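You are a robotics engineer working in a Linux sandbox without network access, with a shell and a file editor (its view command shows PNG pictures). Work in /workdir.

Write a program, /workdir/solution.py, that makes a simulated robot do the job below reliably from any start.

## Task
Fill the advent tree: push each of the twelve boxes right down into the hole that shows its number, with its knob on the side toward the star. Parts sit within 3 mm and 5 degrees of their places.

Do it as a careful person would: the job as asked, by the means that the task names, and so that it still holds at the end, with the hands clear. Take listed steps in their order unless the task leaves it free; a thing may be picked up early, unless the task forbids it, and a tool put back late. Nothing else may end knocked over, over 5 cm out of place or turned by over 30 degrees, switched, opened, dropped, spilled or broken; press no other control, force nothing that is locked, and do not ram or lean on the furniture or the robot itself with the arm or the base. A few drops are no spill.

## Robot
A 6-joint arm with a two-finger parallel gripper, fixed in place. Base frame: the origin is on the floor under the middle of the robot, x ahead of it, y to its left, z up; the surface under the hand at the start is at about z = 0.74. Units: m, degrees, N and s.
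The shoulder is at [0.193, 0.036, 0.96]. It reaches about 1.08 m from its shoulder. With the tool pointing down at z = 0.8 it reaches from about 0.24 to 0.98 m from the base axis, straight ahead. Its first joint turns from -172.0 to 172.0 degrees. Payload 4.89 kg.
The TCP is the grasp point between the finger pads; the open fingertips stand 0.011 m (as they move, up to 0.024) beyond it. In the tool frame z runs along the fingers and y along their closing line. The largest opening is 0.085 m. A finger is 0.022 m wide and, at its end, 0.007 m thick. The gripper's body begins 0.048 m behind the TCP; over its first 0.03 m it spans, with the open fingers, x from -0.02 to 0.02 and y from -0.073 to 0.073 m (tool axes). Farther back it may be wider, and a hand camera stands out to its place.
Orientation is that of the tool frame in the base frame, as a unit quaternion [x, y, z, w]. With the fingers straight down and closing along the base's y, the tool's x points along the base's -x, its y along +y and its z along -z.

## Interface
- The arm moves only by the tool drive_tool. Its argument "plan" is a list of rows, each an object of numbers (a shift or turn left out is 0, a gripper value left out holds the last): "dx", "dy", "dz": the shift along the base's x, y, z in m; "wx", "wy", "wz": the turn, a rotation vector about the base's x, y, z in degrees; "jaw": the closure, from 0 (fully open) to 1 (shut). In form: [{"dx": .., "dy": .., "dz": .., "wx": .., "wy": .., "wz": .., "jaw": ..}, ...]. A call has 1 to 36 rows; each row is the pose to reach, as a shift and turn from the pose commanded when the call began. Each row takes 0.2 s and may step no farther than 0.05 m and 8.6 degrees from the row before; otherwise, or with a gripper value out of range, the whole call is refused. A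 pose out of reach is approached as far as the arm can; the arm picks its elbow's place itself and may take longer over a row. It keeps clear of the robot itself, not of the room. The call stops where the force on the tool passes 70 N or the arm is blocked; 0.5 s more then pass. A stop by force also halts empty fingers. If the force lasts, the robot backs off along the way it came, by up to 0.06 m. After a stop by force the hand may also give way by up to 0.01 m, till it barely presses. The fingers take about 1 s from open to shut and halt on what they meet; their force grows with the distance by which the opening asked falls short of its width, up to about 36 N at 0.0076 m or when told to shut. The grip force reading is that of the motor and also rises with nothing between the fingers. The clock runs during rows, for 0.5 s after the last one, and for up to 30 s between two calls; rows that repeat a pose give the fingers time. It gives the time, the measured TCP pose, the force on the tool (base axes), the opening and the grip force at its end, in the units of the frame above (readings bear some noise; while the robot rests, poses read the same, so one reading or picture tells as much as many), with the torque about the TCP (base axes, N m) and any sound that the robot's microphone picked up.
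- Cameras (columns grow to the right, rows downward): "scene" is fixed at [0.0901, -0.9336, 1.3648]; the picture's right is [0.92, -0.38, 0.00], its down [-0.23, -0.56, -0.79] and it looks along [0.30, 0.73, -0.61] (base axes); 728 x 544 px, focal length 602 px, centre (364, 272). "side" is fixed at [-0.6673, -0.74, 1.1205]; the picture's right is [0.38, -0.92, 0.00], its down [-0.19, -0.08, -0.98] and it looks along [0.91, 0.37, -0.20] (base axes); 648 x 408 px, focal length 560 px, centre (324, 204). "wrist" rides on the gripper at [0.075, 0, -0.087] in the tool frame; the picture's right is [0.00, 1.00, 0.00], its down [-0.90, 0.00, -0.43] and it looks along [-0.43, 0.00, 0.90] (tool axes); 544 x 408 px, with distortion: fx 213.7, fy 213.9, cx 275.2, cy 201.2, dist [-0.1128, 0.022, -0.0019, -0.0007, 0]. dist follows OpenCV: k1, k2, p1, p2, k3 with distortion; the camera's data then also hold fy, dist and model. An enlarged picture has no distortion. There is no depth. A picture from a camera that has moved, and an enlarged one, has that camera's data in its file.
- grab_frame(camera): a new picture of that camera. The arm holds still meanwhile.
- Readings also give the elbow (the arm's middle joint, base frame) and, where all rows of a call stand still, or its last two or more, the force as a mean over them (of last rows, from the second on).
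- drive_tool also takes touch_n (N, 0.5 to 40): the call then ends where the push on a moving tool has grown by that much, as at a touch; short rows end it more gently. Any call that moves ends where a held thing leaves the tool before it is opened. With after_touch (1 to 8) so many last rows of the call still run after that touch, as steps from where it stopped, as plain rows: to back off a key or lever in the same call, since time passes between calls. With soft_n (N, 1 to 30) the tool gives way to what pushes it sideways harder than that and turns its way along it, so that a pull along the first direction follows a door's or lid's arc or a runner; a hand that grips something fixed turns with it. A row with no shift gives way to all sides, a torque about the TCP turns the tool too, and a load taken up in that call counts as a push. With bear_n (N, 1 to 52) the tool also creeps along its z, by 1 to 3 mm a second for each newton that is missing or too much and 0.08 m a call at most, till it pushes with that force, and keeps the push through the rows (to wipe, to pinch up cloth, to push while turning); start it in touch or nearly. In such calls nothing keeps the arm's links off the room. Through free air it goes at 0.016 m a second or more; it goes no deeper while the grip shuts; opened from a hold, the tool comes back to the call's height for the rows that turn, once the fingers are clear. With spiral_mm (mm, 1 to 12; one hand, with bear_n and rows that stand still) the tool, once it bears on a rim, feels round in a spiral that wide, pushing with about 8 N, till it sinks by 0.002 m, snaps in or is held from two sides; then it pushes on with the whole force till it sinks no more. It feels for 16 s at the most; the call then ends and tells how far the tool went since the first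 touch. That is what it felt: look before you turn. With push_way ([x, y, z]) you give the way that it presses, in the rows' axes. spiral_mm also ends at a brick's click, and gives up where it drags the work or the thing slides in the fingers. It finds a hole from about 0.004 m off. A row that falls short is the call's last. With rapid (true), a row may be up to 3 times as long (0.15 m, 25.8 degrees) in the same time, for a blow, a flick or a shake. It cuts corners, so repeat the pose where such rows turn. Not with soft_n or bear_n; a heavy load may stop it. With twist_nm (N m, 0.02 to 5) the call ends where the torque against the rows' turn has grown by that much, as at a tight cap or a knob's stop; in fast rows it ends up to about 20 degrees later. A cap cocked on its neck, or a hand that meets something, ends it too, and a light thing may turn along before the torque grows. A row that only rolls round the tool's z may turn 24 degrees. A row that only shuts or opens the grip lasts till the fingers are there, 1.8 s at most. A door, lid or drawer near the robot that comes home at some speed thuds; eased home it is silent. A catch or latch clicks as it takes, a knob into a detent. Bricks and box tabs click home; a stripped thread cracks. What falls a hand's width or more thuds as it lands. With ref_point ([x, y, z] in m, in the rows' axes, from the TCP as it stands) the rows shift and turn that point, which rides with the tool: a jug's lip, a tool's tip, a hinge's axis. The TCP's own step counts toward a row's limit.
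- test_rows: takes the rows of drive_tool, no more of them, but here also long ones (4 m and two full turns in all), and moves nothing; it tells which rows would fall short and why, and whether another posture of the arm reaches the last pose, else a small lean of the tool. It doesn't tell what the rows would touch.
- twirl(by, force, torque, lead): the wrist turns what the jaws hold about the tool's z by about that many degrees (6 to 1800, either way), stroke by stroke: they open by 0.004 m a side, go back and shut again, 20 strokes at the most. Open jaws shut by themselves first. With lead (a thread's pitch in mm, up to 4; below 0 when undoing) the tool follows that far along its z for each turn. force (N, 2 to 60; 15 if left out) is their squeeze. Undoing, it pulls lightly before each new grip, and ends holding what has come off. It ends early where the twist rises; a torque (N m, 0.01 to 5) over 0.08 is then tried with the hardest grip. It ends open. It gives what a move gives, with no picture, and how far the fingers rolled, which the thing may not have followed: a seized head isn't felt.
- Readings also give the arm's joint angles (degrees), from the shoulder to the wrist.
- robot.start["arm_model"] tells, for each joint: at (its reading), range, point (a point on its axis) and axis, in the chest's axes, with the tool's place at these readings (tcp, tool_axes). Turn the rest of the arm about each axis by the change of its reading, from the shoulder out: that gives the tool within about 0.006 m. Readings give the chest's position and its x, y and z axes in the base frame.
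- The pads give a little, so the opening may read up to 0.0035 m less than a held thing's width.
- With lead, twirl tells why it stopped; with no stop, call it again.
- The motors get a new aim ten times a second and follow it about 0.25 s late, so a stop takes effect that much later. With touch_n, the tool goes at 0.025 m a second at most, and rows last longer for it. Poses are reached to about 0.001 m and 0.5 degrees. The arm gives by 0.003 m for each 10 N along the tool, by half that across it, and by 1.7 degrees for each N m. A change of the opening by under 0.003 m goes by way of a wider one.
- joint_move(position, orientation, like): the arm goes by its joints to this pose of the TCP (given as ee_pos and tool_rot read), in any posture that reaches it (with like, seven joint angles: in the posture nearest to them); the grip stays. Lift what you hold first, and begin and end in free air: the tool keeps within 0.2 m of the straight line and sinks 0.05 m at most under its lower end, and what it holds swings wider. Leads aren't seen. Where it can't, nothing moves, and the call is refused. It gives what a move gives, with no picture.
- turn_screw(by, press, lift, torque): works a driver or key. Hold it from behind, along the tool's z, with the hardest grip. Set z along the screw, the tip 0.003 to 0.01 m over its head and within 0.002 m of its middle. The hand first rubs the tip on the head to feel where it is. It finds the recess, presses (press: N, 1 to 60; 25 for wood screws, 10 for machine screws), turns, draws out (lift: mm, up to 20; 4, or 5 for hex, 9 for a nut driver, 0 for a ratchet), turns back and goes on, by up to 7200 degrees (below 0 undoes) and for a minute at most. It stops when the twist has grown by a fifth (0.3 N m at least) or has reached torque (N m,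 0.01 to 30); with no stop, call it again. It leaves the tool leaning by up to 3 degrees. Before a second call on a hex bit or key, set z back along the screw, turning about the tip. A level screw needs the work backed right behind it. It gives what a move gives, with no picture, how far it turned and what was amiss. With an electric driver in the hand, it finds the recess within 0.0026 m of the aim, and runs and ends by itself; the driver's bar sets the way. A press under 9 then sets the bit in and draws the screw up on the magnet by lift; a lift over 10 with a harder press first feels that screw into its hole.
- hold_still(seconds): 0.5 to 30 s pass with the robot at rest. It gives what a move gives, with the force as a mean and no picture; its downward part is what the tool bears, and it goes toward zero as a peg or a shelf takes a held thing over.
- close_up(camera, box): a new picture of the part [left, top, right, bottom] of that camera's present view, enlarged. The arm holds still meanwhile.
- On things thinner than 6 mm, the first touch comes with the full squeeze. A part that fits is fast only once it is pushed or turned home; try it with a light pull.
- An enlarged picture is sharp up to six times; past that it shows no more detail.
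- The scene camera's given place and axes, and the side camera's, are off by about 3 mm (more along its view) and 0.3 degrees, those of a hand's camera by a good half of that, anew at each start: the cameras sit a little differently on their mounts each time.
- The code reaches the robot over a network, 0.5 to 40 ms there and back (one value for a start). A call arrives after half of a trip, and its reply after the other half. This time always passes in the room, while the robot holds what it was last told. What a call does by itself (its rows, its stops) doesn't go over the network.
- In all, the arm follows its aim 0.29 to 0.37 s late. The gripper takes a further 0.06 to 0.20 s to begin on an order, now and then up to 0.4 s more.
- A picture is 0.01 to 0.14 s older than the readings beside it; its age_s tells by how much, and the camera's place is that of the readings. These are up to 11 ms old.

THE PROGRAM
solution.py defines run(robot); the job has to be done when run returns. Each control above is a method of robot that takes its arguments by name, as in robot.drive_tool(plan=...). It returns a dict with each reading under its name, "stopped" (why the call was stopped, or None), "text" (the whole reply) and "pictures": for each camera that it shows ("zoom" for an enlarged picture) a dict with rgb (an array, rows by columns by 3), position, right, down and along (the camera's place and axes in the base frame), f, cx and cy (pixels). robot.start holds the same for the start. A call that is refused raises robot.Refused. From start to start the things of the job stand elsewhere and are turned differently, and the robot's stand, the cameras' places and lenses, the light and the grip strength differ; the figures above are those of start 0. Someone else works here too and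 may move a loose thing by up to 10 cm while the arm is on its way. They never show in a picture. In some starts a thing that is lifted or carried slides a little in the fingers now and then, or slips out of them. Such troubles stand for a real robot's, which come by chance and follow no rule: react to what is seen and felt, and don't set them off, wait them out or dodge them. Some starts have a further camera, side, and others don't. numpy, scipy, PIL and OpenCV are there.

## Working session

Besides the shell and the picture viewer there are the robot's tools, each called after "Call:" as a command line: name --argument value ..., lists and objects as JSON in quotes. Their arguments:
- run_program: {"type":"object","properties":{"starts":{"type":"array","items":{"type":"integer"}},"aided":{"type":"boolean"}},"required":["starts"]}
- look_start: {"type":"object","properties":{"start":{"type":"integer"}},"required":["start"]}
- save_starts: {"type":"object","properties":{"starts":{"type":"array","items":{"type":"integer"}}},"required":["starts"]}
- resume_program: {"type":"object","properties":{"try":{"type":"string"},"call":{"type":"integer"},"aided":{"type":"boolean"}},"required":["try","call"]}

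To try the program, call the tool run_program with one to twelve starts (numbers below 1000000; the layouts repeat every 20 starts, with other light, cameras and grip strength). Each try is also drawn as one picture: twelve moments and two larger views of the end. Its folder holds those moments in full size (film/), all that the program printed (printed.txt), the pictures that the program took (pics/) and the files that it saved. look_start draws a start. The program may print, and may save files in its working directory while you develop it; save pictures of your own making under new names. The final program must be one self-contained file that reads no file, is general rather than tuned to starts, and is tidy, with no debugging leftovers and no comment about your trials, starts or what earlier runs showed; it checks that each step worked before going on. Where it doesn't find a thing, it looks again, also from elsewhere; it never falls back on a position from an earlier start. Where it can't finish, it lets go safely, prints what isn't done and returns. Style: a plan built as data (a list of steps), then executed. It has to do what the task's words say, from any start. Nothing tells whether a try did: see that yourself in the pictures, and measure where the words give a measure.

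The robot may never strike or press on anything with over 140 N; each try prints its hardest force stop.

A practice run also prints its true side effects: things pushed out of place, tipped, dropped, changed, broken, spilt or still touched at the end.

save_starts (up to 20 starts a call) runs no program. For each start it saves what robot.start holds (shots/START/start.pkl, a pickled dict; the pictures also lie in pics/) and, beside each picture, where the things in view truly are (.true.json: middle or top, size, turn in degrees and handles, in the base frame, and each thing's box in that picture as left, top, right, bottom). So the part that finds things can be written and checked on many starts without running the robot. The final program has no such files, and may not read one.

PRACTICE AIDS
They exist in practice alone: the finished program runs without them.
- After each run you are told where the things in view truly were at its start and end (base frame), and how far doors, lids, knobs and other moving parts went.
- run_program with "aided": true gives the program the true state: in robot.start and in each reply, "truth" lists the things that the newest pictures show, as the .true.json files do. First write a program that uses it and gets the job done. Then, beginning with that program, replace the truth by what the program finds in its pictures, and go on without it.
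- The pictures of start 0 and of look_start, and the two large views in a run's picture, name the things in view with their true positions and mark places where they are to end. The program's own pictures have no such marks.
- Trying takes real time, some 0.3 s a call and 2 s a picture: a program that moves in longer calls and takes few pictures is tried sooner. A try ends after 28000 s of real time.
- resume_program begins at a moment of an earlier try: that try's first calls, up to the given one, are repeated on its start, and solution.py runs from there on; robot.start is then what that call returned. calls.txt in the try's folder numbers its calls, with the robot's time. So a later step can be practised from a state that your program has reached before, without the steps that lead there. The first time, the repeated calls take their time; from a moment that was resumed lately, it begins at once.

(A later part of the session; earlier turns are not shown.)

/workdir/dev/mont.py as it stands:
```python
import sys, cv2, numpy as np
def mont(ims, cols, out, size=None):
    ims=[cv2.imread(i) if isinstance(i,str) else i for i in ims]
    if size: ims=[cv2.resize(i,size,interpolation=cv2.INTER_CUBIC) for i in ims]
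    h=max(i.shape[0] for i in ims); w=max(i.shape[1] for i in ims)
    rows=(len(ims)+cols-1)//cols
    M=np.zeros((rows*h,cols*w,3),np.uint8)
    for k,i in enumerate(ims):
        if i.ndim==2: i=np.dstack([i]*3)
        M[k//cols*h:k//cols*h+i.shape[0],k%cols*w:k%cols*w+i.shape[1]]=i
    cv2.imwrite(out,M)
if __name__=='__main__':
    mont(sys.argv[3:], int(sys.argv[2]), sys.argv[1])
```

View /workdir/m1.png

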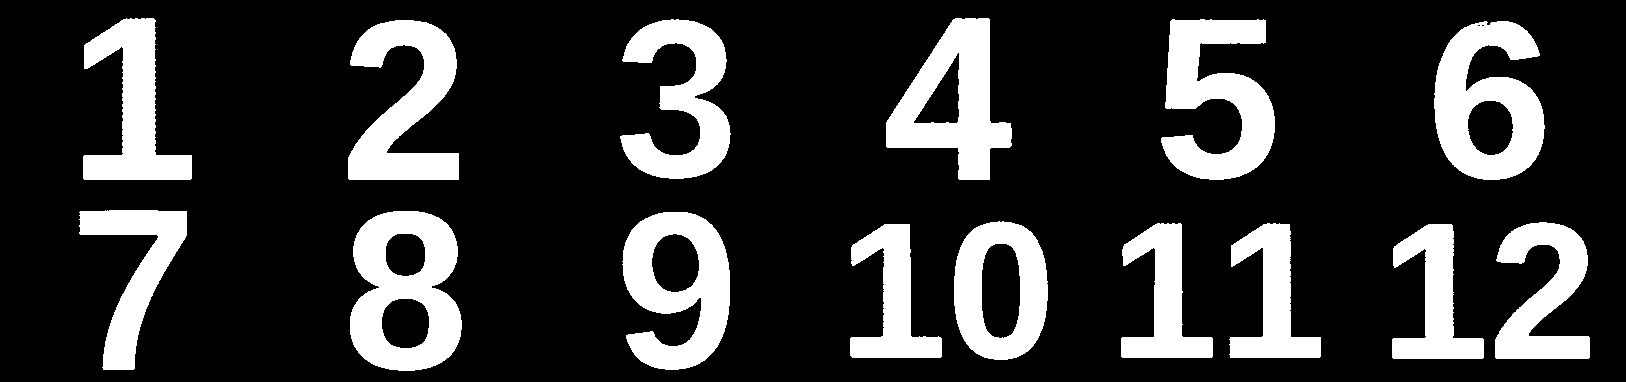

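```bash
cd /workdir; ls runs/007_start7/pics | grep png | tr '\n' ' '; echo; grep -c close_up runs/007_start7/calls.txt; grep -E 'close_up|grab' runs/007_start7/calls.txt | awk '{printf $1" "}'
```

```text
000_scene.png 000_side.png 000_wrist.png 001_wrist.png 003_zoom.png 006_zoom.png 008_zoom.png 011_zoom.png 013_zoom.png 016_zoom.png 018_zoom.png 020_zoom.png 023_zoom.png 025_zoom.png 028_zoom.png 030_zoom.png 032_zoom.png 035_zoom.png 037_zoom.png 040_zoom.png 042_zoom.png 045_zoom.png 047_zoom.png 049_zoom.png 052_zoom.png 054_zoom.png 056_zoom.png 059_zoom.png 061_zoom.png 063_zoom.png 066_zoom.png 068_zoom.png 070_zoom.png 073_zoom.png 075_zoom.png 078_zoom.png 081_zoom.png 085_zoom.png 086_zoom.png 089_zoom.png 090_zoom.png 092_zoom.png 093_zoom.png 098_zoom.png 103_zoom.png 107_zoom.png 108_zoom.png 110_zoom.png 111_zoom.png 113_zoom.png 114_zoom.png 121_zoom.png 125_zoom.png 130_zoom.png 131_zoom.png 133_zoom.png 134_zoom.png 136_zoom.png 137_zoom.png 139_zoom.png 140_zoom.png 145_zoom.png 148_zoom.png 152_zoom.png 153_zoom.png 155_zoom.png 156_zoom.png 158_zoom.png 159_zoom.png 164_zoom.png 169_zoom.png 176_zoom.png 178_zoom.png 182_zoom.png 185_zoom.png 186_zoom.png 188_zoom.png 189_zoom.png 192_zoom.png 193_zoom.png 198_zoom.png 202_zoom.png 206_zoom.png 207_zoom.png 209_zoom.png 210_zoom.png 213_zoom.png 214_zoom.png 218_zoom.png 221_zoom.png 225_zoom.png 233_zoom.png 235_zoom.png 240_zoom.png 243_zoom.png 251_zoom.png 253_zoom.png 257_zoom.png 260_zoom.png 268_zoom.png 270_zoom.png 273_zoom.png 277_zoom.png 284_zoom.png 287_zoom.png 290_zoom.png 293_zoom.png 294_zoom.png 296_zoom.png 305_zoom.png 308_zoom.png 311_zoom.png 312_zoom.png 314_zoom.png 315_zoom.png 317_zoom.png 318_zoom.png 321_zoom.png 322_zoom.png 325_zoom.png 326_zoom.png 328_zoom.png 329_zoom.png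 331_zoom.png 332_zoom.png 336_zoom.png 339_zoom.png 342_zoom.png 343_zoom.png 346_zoom.png 347_zoom.png 349_zoom.png 350_zoom.png 353_zoom.png 354_zoom.png 356_zoom.png 357_zoom.png 359_zoom.png 360_zoom.png 364_zoom.png 367_zoom.png 370_zoom.png 371_zoom.png 374_zoom.png 375_zoom.png 377_zoom.png 378_zoom.png 380_zoom.png 381_zoom.png 385_zoom.png 388_zoom.png 391_zoom.png 392_zoom.png 394_zoom.png 395_zoom.png 397_zoom.png 398_zoom.png 400_zoom.png 401_zoom.png 406_zoom.png 409_zoom.png 412_zoom.png 413_zoom.png 415_zoom.png 416_zoom.png 418_zoom.png 419_zoom.png 421_zoom.png 422_zoom.png 425_zoom.png 426_zoom.png 428_zoom.png 429_zoom.png 432_zoom.png 433_zoom.png 437_zoom.png 439_zoom.png 441_zoom.png 443_zoom.png 445_zoom.png 447_zoom.png 449_zoom.png 452_zoom.png 456_zoom.png 457_zoom.png 459_zoom.png 460_zoom.png 462_zoom.png 463_zoom.png 465_zoom.png 466_zoom.png 468_zoom.png 469_zoom.png 471_zoom.png 472_zoom.png 475_zoom.png 476_zoom.png 478_zoom.png 479_zoom.png 481_zoom.png 482_zoom.png 
197
1 3 5 7 9 11 13 15 17 19 21 23 25 27 29 31 33 35 37 39 41 43 45 47 49 51 53 55 57 59 61 63 65 68 71 72 74 75 77 78 82 86 89 90 92 93 95 96 101 104 108 109 111 112 114 115 117 118 122 125 128 129 131 132 134 135 139 143 149 151 154 157 158 160 161 163 164 169 172 176 177 179 180 182 183 187 190 193 200 202 206 209 216 218 221 224 231 233 236 239 246 248 251 254 255 257 265 268 271 272 274 275 277 278 280 281 284 285 287 288 290 291 295 298 301 302 304 305 307 308 311 312 314 315 317 318 322 325 328 329 331 332 334 335 337 338 342 345 348 349 351 352 354 355 357 358 362 365 368 369 371 372 374 375 377 378 381 382 384 385 387 388 392 394 396 398 400 402 404 407 410 411 413 414 416 417 419 420 422 423 425 426 429 430 432 433 435 436 
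```

```bash
cd /workdir; cat > dev/lg.py <<'EOF'
import pickle, cv2, numpy as np, sys, glob, json, functools
sys.path.insert(0,'/workdir/dev')
from mont import mont
def load(run):
    return pickle.load(open('/workdir/runs/%s/log.pkl'%run,'rb'))
@functools.lru_cache(None)
def index(run):
    calls=[int(l.split()[0]) for l in open('/workdir/runs/%s/calls.txt'%run) if 'close_up' in l or 'grab_frame' in l]
    files=sorted((f for f in glob.glob('/workdir/runs/%s/pics/*.png'%run) if '/000_' not in f),key=lambda f:int(f.split('/')[-1].split('_')[0]))
    assert len(calls)==len(files),(len(calls),len(files))
    return dict(zip(calls,files))
def pic(run,i,cam='wrist'):
    f=index(run)[i] if i else '/workdir/runs/%s/pics/000_%s.png'%(run,cam)
    return dict(json.load(open(f[:-3]+'json')),rgb=cv2.imread(f)[...,::-1].copy())
def reading(L,i):
    while 'ee_pos' not in L[i][2]: i-=1
    return L[i][2]
if __name__=='__main__':
    run=sys.argv[1]; cols=int(sys.argv[2])
    ims=[]
    for a in sys.argv[3:]:
        if ':' in a: run,a=a.split(':')
        im=pic(run,int(a))['rgb'][...,::-1].copy(); cv2.putText(im,a,(5,25),0,0.9,(255,255,0),2); ims.append(im)
    mont(ims,cols,'/workdir/m1.png')
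EOF
python3 dev/lg.py 007_start7 3 193 254 413 414 417 436
```

```text
(no output)
```

View /workdir/m1.png

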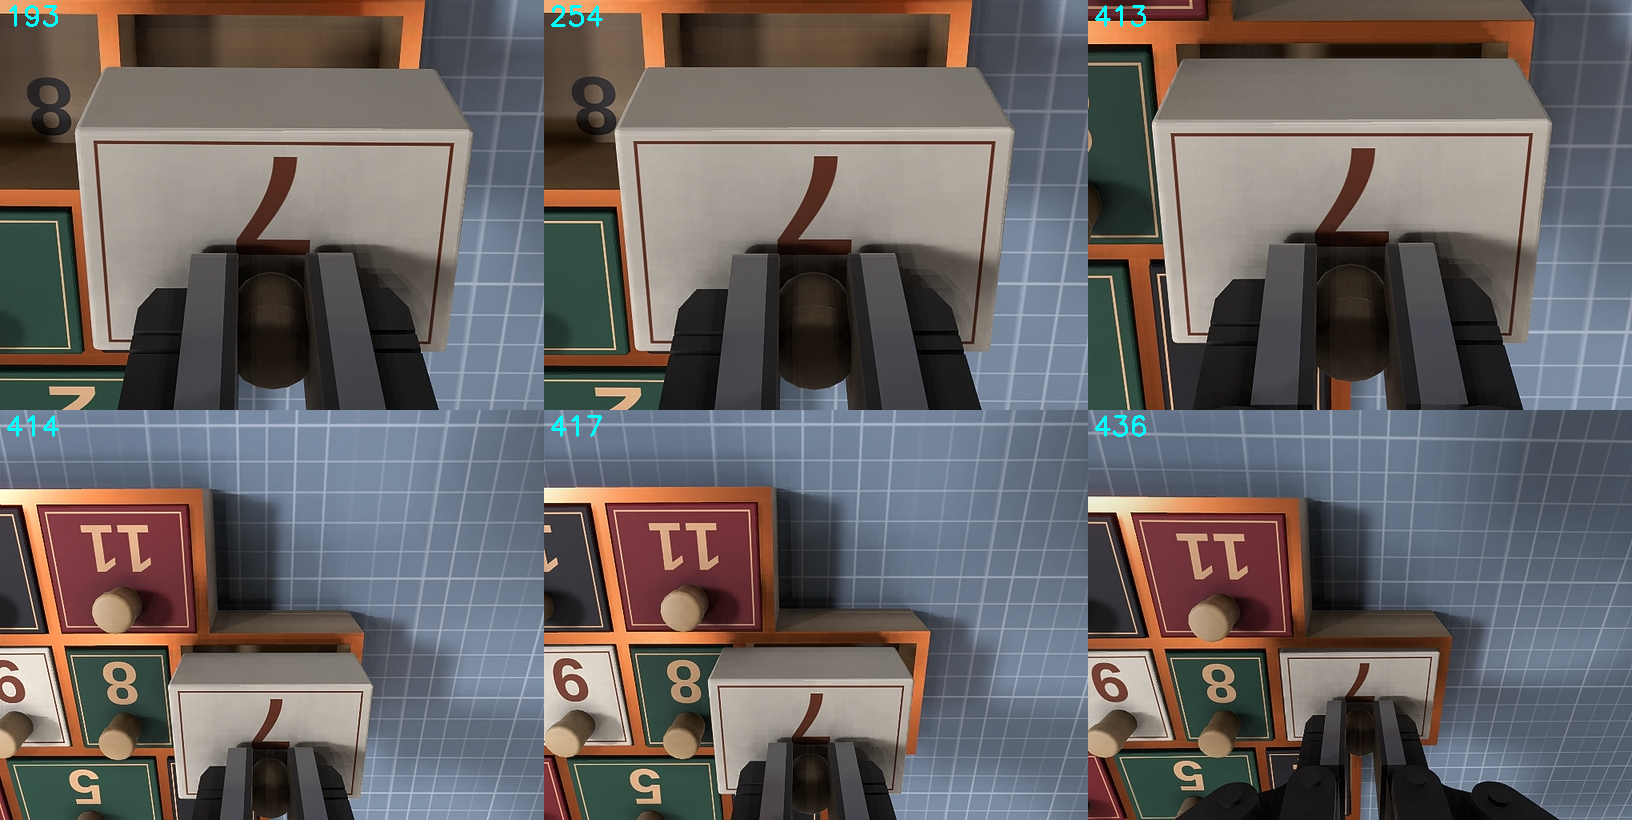

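```bash
cd /workdir; for s in 1 3 4; do echo == $s; sed -e 's/stopped in row \([0-9]*\): the force on the tool changed.*\] F/TOUCH row \1 F/' runs/007_start$s/printed.txt | grep -v -E 'rel \[|TOUCH row 1[01]' | cut -c1-200; done
```

```text
== 1
#3 tree [ 489.72 -340.73  779.79   -0.     -0.   -135.07]
#13 mount [ 0.24 -1.34 -2.73 -0.04  0.06 -0.  ] tree [ 488.43 -338.93  781.68   -0.     -0.   -135.05]
#15 holes [1, 2, 3, 4, 5, 6, 7, 8, 9, 10, 11, 12]
   #23 saw 12:[ 284. -372.  777.] l0 h95 s0.96
   #25 saw 6:[ 402. -489.  778.] l0 h114 s0.96 3:[ 297. -544.  778.] l0 h-43 s0.97
   #27 saw 8:[ 367. -676.  775.] l8 h141 s0.77 1:[ 455. -600.  778.] l0 h5 s0.97 6:[ 402. -488.  778.] l0 h114 s0.97
   #31 saw 7:[ 678. -250.  777.] l0 h-13 s0.97
   #33 saw 4:[ 660. -139.  778.] l0 h77 s0.94
   #35 saw 2:[648. -22. 777.] l1 h-125 s0.90
   #43 saw 10:[ 164. -418.  775.] l17 h-115 s0.97
   #45 saw 10:[ 164. -417.  775.] l17 h-115 s0.95
   #47 saw 10:[ 164. -417.  775.] l17 h-115 s0.97
   #49 saw 3:[ 298. -544.  778.] l0 h-43 s0.85
   #51 saw 8:[ 367. -675.  778.] l0 h139 s0.93 1:[ 456. -600.  778.] l0 h5 s0.96
   #53 saw 8:[ 367. -675.  778.] l0 h139 s0.85
   #55 saw 1:[ 455. -600.  778.] l0 h5 s0.98
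   #59 saw 11:[ 745. -355.  774.] l22 h-46 s0.76
   #61 saw 5:[ 829. -200.  778.] l0 h-90 s0.83
   #63 saw 5:[ 829. -200.  777.] l0 h-90 s0.83 9:[ 777. -129.  776.] l2 h-121 s0.98
   #65 saw 1:[ 455. -600.  778.] l0 h5 s0.98
#68 picked 1 t 75.6 real 102 q6 -161.7 gap 0.0114 hand [ 0.59 -0.24  0.62 -0.14 -0.21 -1.67]
   #82 saw 2:[648. -22. 778.] l0 h-125 s0.98
#85 picked 2 t 96.0 real 125 q6 18.8 gap 0.0112 hand [-0.32 -0.9   1.17 -0.23 -0.62 -0.08]
   #99 saw 3:[ 298. -544.  778.] l0 h-43 s0.97
#102 picked 3 t 115.0 real 149 q6 -125.9 gap 0.0113 hand [ 0.01 -0.65  1.07  0.17  0.56 -0.18]
   #119 saw 4:[ 660. -140.  778.] l0 h77 s0.98
#123 picked 4 t 138.4 real 183 q6 164.7 gap 0.0114 hand [-0.29 -0.06  0.54 -0.08  0.7  -2.74]
   #125 t=140.7 stopped in row 3: the held thing left the tool; the commanded pose is now the measured one ['stopped in row 3: the held thing left the tool; the commanded pose is now the measured one'
put box 4 into its hole: the move was stopped in row 3: the held thing left the tool; the commanded pose is now the measured one
   #129 saw 4:[ 629. -138.  778.] l1 h80 s0.95 9:[ 777. -130.  778.] l1 h-121 s0.93
   #131 saw 4:[ 630. -138.  778.] l0 h80 s0.97
#134 picked 4 t 158.0 real 204 q6 162.5 gap 0.011 hand [0.07 0.33 0.55 0.01 0.3  0.12]
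   #148 saw 5:[ 829. -201.  778.] l0 h-90 s0.98
#151 picked 5 t 178.4 real 237 q6 -24.5 gap 0.0117 hand [-0.08 -0.6   0.25  0.28 -0.35 -0.14]
   #165 saw 6:[ 403. -489.  778.] l0 h114 s0.96
#168 picked 6 t 198.3 real 274 q6 86.9 gap 0.0116 hand [-0.28 -0.96  0.3  -0.01  0.07  0.06]
   #182 saw 7:[ 678. -250.  778.] l0 h-13 s0.98
#186 picked 7 t 220.0 real 316 q6 -109.8 gap 0.0111 hand [ 0.43 -1.19  0.62 -0.17  0.18 -0.22]
put box 7 into its hole: the box cannot be made out in the fingers
   #192 t=233.4 TOUCH row 6 F [0.4, 0.0, -0.4] gap 0.0111 [0.6806, -0.2391, 0.8032]
   #196 saw 7:[ 679. -249.  778.] l0 h-13 s0.97
   #198 saw 7:[ 679. -249.  778.] l0 h-13 s0.98
#201 picked 7 t 249.2 real 356 q6 -109.8 gap 0.0121 hand [ 0.58 -0.09 -0.37  0.11 -0.04 -0.26]
put box 7 into its hole: the box cannot be made out in the fingers
   #207 t=262.9 TOUCH row 6 F [1.3, -0.3, 0.1] gap 0.0121 [0.68, -0.24, 0.804]
   #211 saw 7:[ 678. -248.  777.] l0 h-13 s0.97
   #213 saw 7:[ 678. -249.  778.] l0 h-13 s0.98
#216 picked 7 t 278.5 real 389 q6 -109.8 gap 0.0113 hand [ 0.42  0.25  0.09 -0.19  0.15  0.01]
   #233 saw 8:[ 367. -676.  778.] l0 h139 s0.97
#237 picked 8 t 301.1 real 427 q6 54.5 gap 0.0113 hand [-0.3   0.11  0.75  0.08 -0.53 -0.04]
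   #239 t=303.2 stopped in row 2: the held thing left the tool; the commanded pose is now the measured one ['stopped in row 2: the held thing left the tool; the commanded pose is now the measured one'
put box 8 into its hole: the move was stopped in row 2: the held thing left the tool; the commanded pose is now the measured one
   #243 saw 8:[ 344. -694.  778.] l1 h151 s0.77
   #245 saw 8:[ 344. -694.  778.] l0 h151 s0.97
#248 picked 8 t 316.6 real 447 q6 40.9 gap 0.0113 hand [-0.47 -0.03  0.28  0.18 -1.78  0.09]
   #262 saw 9:[ 777. -129.  778.] l0 h-121 s0.98
#266 picked 9 t 336.3 real 479 q6 9.8 gap 0.0114 hand [-0.54  0.5   0.45 -0.28 -1.01 -0.07]
   #281 saw 10:[ 164. -417.  775.] l17 h-116 s0.98
#284 picked 10 t 355.7 real 513 q6 -74.8 gap 0.0117 hand [-0.55 -0.46  0.09  0.04 -0.05  0.06]
   #299 saw 11:[ 746. -356.  775.] l22 h-45 s0.98
#302 picked 11 t 375.5 real 543 q6 -82.9 gap 0.0117 hand [ 0.36 -0.16  0.32  0.22  0.55 -0.03]
   #313 t=384.7 TOUCH row 4 F [-0.6, 0.2, 0.0] gap 0.0117 [0.4523, -0.2687, 0.8336]
   #329 saw 12:[ 284. -372.  778.] l0 h95 s0.98
#332 picked 12 t 402.9 real 589 q6 97.5 gap 0.0113 hand [-0.07 -0.42  0.56 -0.17  0.11  0.17]
#354 seated [1, 2, 3, 4, 5, 6, 7, 8, 9, 10, 11, 12]
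Done: all twelve boxes sit right down in their holes.
real 625 s
== 3
#3 tree [ 520.91 -374.4   782.06   -0.     -0.   -135.02]
#13 mount [ 1.56  0.43  1.38 -0.08 -0.01 -0.04] tree [ 523.07 -374.46  781.1    -0.     -0.   -135.  ]
#15 holes [1, 2, 3, 4, 5, 6, 7, 8, 9, 10, 11, 12]
   #19 saw 2:[662. -81. 777.] l1 h-114 s0.84 4:[ 476. -173.  773.] l20 h152 s0.67 7:[ 613. -247.  778.] l2 h-134 s0.94
   #21 saw 4:[ 476. -172.  773.] l20 h152 s0.94
   #23 saw 12:[ 303. -380.  777.] l0 h-141 s0.98
   #25 saw 1:[ 447. -588.  773.] l9 h-135 s0.86 6:[ 419. -467.  777.] l0 h-92 s0.79 3:[ 329. -528.  777.] l0 h-131 s0.96
   #27 saw 1:[ 447. -587.  777.] l0 h-133 s0.98
   #29 saw 11:[ 713. -361.  778.] l2 h43 s0.96
   #31 saw 11:[ 712. -362.  777.] l0 h43 s0.98
   #33 saw 9:[ 682. -187.  777.] l0 h-2 s0.98 7:[ 613. -246.  776.] l1 h-134 s0.95
   #35 saw 2:[662. -81. 777.] l1 h-114 s0.97
   #39 saw 4:[ 476. -173.  773.] l20 h152 s0.71
   #41 saw 1:[ 307. -379.  774.] l2 h-140 s0.75 4:[ 477. -172.  773.] l20 h152 s0.95
   #43 saw 12:[ 304. -380.  777.] l0 h-141 s0.79 10:[ 186. -469.  775.] l14 h165 s0.78
   #45 saw 10:[ 186. -468.  775.] l14 h164 s0.97
   #47 saw 10:[ 186. -468.  775.] l14 h165 s0.97
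   #49 saw 3:[ 330. -527.  777.] l0 h-131 s0.97
   #51 saw 8:[ 413. -704.  777.] l0 h-164 s0.75 1:[ 447. -587.  777.] l2 h-133 s0.75
   #53 saw 8:[ 412. -704.  777.] l0 h-164 s0.75
   #59 saw 11:[ 713. -361.  777.] l0 h42 s0.98
   #63 saw 5:[ 825. -198.  777.] l0 h150 s0.96
   #65 saw 1:[ 447. -587.  777.] l0 h-133 s0.98
#69 picked 1 t 77.9 real 103 q6 -24.0 gap 0.0114 hand [ 0.04  0.28 -0.34  0.16 -0.14  0.39]
   #86 saw 2:[662. -81. 777.] l0 h-114 s0.98
#89 picked 2 t 97.8 real 128 q6 3.6 gap 0.0112 hand [ 0.01  0.05 -0.13  0.17 -1.06  0.15]
   #103 saw 3:[ 330. -528.  777.] l0 h-131 s0.97
#107 picked 3 t 117.3 real 153 q6 -34.5 gap 0.0111 hand [-0.34  0.58  0.36  0.02  0.02 -0.43]
   #122 saw 4:[ 476. -173.  773.] l20 h151 s0.98
#126 picked 4 t 138.8 real 184 q6 77.2 gap 0.0112 hand [ 0.42 -0.45  0.63 -0.1   0.34 -0.11]
   #143 saw 5:[ 825. -199.  777.] l0 h150 s0.97
#146 picked 5 t 159.8 real 219 q6 95.3 gap 0.0115 hand [ 0.77  0.69  0.61 -0.27  0.09 -0.2 ]
   #160 saw 6:[ 419. -467.  777.] l0 h-92 s0.97
#163 picked 6 t 178.4 real 254 q6 -63.3 gap 0.0108 hand [-0.24 -0.13  1.11  0.03 -1.23 -0.25]
   #177 saw 7:[ 613. -246.  777.] l0 h-134 s0.97
#181 picked 7 t 197.4 real 292 q6 7.3 gap 0.0113 hand [-0.21  0.85  0.59 -0.19 -0.02  0.1 ]
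   #198 saw 8:[ 412. -704.  777.] l0 h-164 s0.98
#202 picked 8 t 217.8 real 334 q6 0.9 gap 0.0109 hand [ 0.35  0.39  0.92 -0.03  0.81  0.37]
   #222 saw 9:[ 682. -187.  777.] l0 h-2 s0.98
#225 picked 9 t 241.0 real 372 q6 -116.0 gap 0.0111 hand [-0.69 -0.36  0.13  0.11  0.41  0.25]
   #233 t=249.8 TOUCH row 4 F [-0.8, 0.4, 1.0] gap 0.0111 [0.4878, -0.3646, 0.8335]
   #249 saw 10:[ 186. -469.  775.] l14 h164 s0.98
#253 picked 10 t 268.1 real 418 q6 8.2 gap 0.0111 hand [ 0.37 -0.54  0.54 -0.88  0.35  0.2 ]
   #271 saw 11:[ 712. -361.  777.] l0 h43 s0.98
#275 picked 11 t 292.9 real 458 q6 -165.6 gap 0.0115 hand [ 1.66  0.21  0.47 -0.15 -0.63  6.14]
   #290 saw 12:[ 304. -380.  777.] l0 h-141 s0.98
#294 picked 12 t 315.4 real 495 q6 -23.3 gap 0.0113 hand [-0.29  0.59  0.5   0.14  0.17 -0.22]
   #311 t=325.4 TOUCH row 4 F [0.2, -0.1, -0.5] gap 0.0113 [0.452, -0.3363, 0.8327]
#338 seated [1, 2, 3, 4, 5, 6, 7, 8, 9, 10, 11, 12]
Done: all twelve boxes sit right down in their holes.
real 558 s
== 4
#3 tree [ 488.11 -341.02  779.09   -0.     -0.   -135.13]
#13 mount [ 0.21  0.13 -2.85  0.18  0.23 -0.2 ] tree [ 487.72 -338.77  781.23   -0.     -0.   -134.86]
#15 holes [1, 2, 3, 4, 5, 6, 7, 8, 9, 10, 11, 12]
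   #19 saw 4:[ 472. -145.  777.] l0 h60 s0.95
   #21 saw 4:[ 471. -145.  777.] l4 h60 s0.85
   #23 saw 6:[ 358. -419.  777.] l0 h25 s0.86 10:[ 237. -449.  777.] l0 h41 s0.97
   #25 saw 6:[ 357. -420.  777.] l0 h25 s0.98
   #27 saw 1:[ 424. -552.  777.] l0 h141 s0.87
   #31 saw 5:[ 741. -253.  777.] l0 h43 s0.97 11:[ 679. -314.  777.] l1 h-138 s0.88 7:[ 647. -233.  777.] l0 h-25 s0.89
   #33 saw 7:[ 647. -233.  777.] l0 h-25 s0.97 9:[ 671. -149.  777.] l0 h130 s0.96
   #35 saw 2:[629. -39. 777.] l0 h164 s0.83
   #39 saw 4:[ 472. -145.  777.] l0 h60 s0.82
   #41 saw 4:[ 472. -145.  777.] l0 h60 s0.82
   #43 saw 12:[ 212. -358.  772.] l18 h-131 s0.96
   #47 saw 10:[ 237. -449.  777.] l0 h41 s0.97
   #49 saw 8:[ 318. -621.  777.] l0 h88 s0.90 10:[ 237. -447.  773.] l4 h40 s0.87 3:[ 250. -546.  777.] l1 h-151 s0.97
   #51 saw 1:[ 425. -552.  777.] l0 h141 s0.97
#54 picked 1 t 67.1 real 91 q6 59.9 gap 0.0111 hand [ 0.78  0.32  1.32 -0.12 -0.27  0.13]
   #68 saw 2:[629. -39. 777.] l0 h164 s0.97
#72 picked 2 t 87.3 real 116 q6 87.3 gap 0.0112 hand [ 0.61 -0.03  0.06  0.29  0.11  0.13]
   #89 saw 3:[ 250. -547.  777.] l0 h-151 s0.97
#92 picked 3 t 107.0 real 144 q6 -22.3 gap 0.0114 hand [ 0.1  -0.78 -0.61  0.28 -0.26  0.07]
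   #106 saw 4:[ 472. -145.  777.] l0 h60 s0.98
#110 picked 4 t 128.9 real 173 q6 164.9 gap 0.0118 hand [-0.38 -0.08  0.3  -0.41 -0.62 -7.48]
   #113 t=136.0 stopped in row 2: the held thing left the tool; the commanded pose is now the measured one ['stopped in row 2: the held thing left the tool; the commanded pose is now the measured one'
put box 4 into its hole: the move was stopped in row 2: the held thing left the tool; the commanded pose is now the measured one
   #117 saw 1:[ 550. -399.  783.] l0 h-135 s0.96 4:[ 511. -306.  802.] l48 h-157 s0.70 7:[ 647. -232.  777.] l0 h-25 s0.97
   #119 saw 4:[ 511. -306.  802.] l48 h-157 s0.96
#123 picked 4 t 149.5 real 200 q6 -0.9 gap 0.0113 hand [-0.17  0.02 -0.33 -0.47 -0.92 -0.09]
   #138 saw 5:[ 742. -253.  777.] l0 h43 s0.98
#142 picked 5 t 171.9 real 234 q6 -163.9 gap 0.0117 hand [ 0.26 -0.76 -0.43 -0.39  0.25 -0.27]
   #161 saw 6:[ 357. -419.  777.] l0 h25 s0.97
#164 picked 6 t 199.3 real 286 q6 165.3 gap 0.0114 hand [-1.43  0.57  0.93  0.02 -0.52 -9.75]
   #173 t=210.6 TOUCH row 4 F [-0.4, 0.2, 0.3] gap 0.0114 [0.4612, -0.3819, 0.8317]
   #192 saw 7:[ 648. -233.  777.] l0 h-25 s0.98
#196 picked 7 t 230.5 real 354 q6 -97.6 gap 0.0115 hand [-0.57  0.52 -0.4  -0.09 -0.18 -0.06]
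put box 7 into its hole: the box cannot be made out in the fingers
   #202 t=243.2 TOUCH row 6 F [-1.0, -0.1, 1.5] gap 0.0115 [0.6528, -0.2244, 0.8033]
   #206 saw 11:[ 679. -314.  776.] l1 h-139 s0.96 7:[ 648. -232.  777.] l0 h-25 s0.98 9:[ 671. -149.  777.] l0 h130 s0.97
   #211 saw 11:[ 680. -314.  777.] l1 h-138 s0.94 9:[ 671. -149.  777.] l0 h130 s0.97 7:[ 586. -194.  777.] l0 h-24 s0.89
   #213 saw 7:[ 586. -194.  777.] l0 h-24 s0.98
#217 picked 7 t 269.6 real 397 q6 -98.6 gap 0.0119 hand [ 0.05 -0.15 -0.68  0.03  0.02  0.59]
put box 7 into its hole: the box cannot be made out in the fingers
   #223 t=282.3 TOUCH row 6 F [0.3, -0.5, 0.7] gap 0.0119 [0.5911, -0.1854, 0.8035]
   #227 saw 4:[ 524. -303.  783.] l0 h-134 s0.73 9:[ 671. -149.  777.] l0 h130 s0.97 7:[ 586. -194.  777.] l0 h-25 s0.97
   #229 saw 7:[ 587. -194.  777.] l0 h-25 s0.98
#233 picked 7 t 299.7 real 439 q6 -98.8 gap 0.0111 hand [-0.68  0.81 -0.   -0.03 -0.08  0.21]
   #247 saw 8:[ 318. -622.  777.] l0 h88 s0.97
#250 picked 8 t 321.4 real 473 q6 101.6 gap 0.0111 hand [ 0.54  0.3  -0.29 -0.02  0.02 -0.27]
   #258 t=330.2 TOUCH row 4 F [-0.5, 1.3, 1.2] gap 0.0111 [0.4791, -0.303, 0.8339]
   #274 saw 9:[ 671. -149.  777.] l0 h130 s0.96
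#277 picked 9 t 348.0 real 524 q6 113.7 gap 0.0114 hand [ 0.66  0.14  1.56 -0.    1.86  0.19]
   #293 saw 10:[ 237. -449.  778.] l0 h41 s0.98
#297 picked 10 t 372.9 real 558 q6 144.3 gap 0.0111 hand [ 0.06 -0.14 -0.02 -0.14 -0.05 -0.43]
   #312 saw 11:[ 679. -314.  777.] l0 h-138 s0.98
#315 picked 11 t 394.7 real 589 q6 10.0 gap 0.0113 hand [-0.17 -0.28  0.7   0.15 -0.36 -0.29]
   #336 saw 12:[ 213. -358.  772.] l18 h-131 s0.98
#340 picked 12 t 417.0 real 627 q6 -54.4 gap 0.0113 hand [-0.49 -0.36  1.13 -1.05 -0.31 -0.52]
   #348 t=423.5 TOUCH row 4 F [0.5, -0.1, 0.3] gap 0.0113 [0.4167, -0.3025, 0.8321]
#372 seated [1, 2, 3, 4, 5, 6, 7, 8, 9, 10, 11, 12]
Done: all twelve boxes sit right down in their holes.
real 676 s
```

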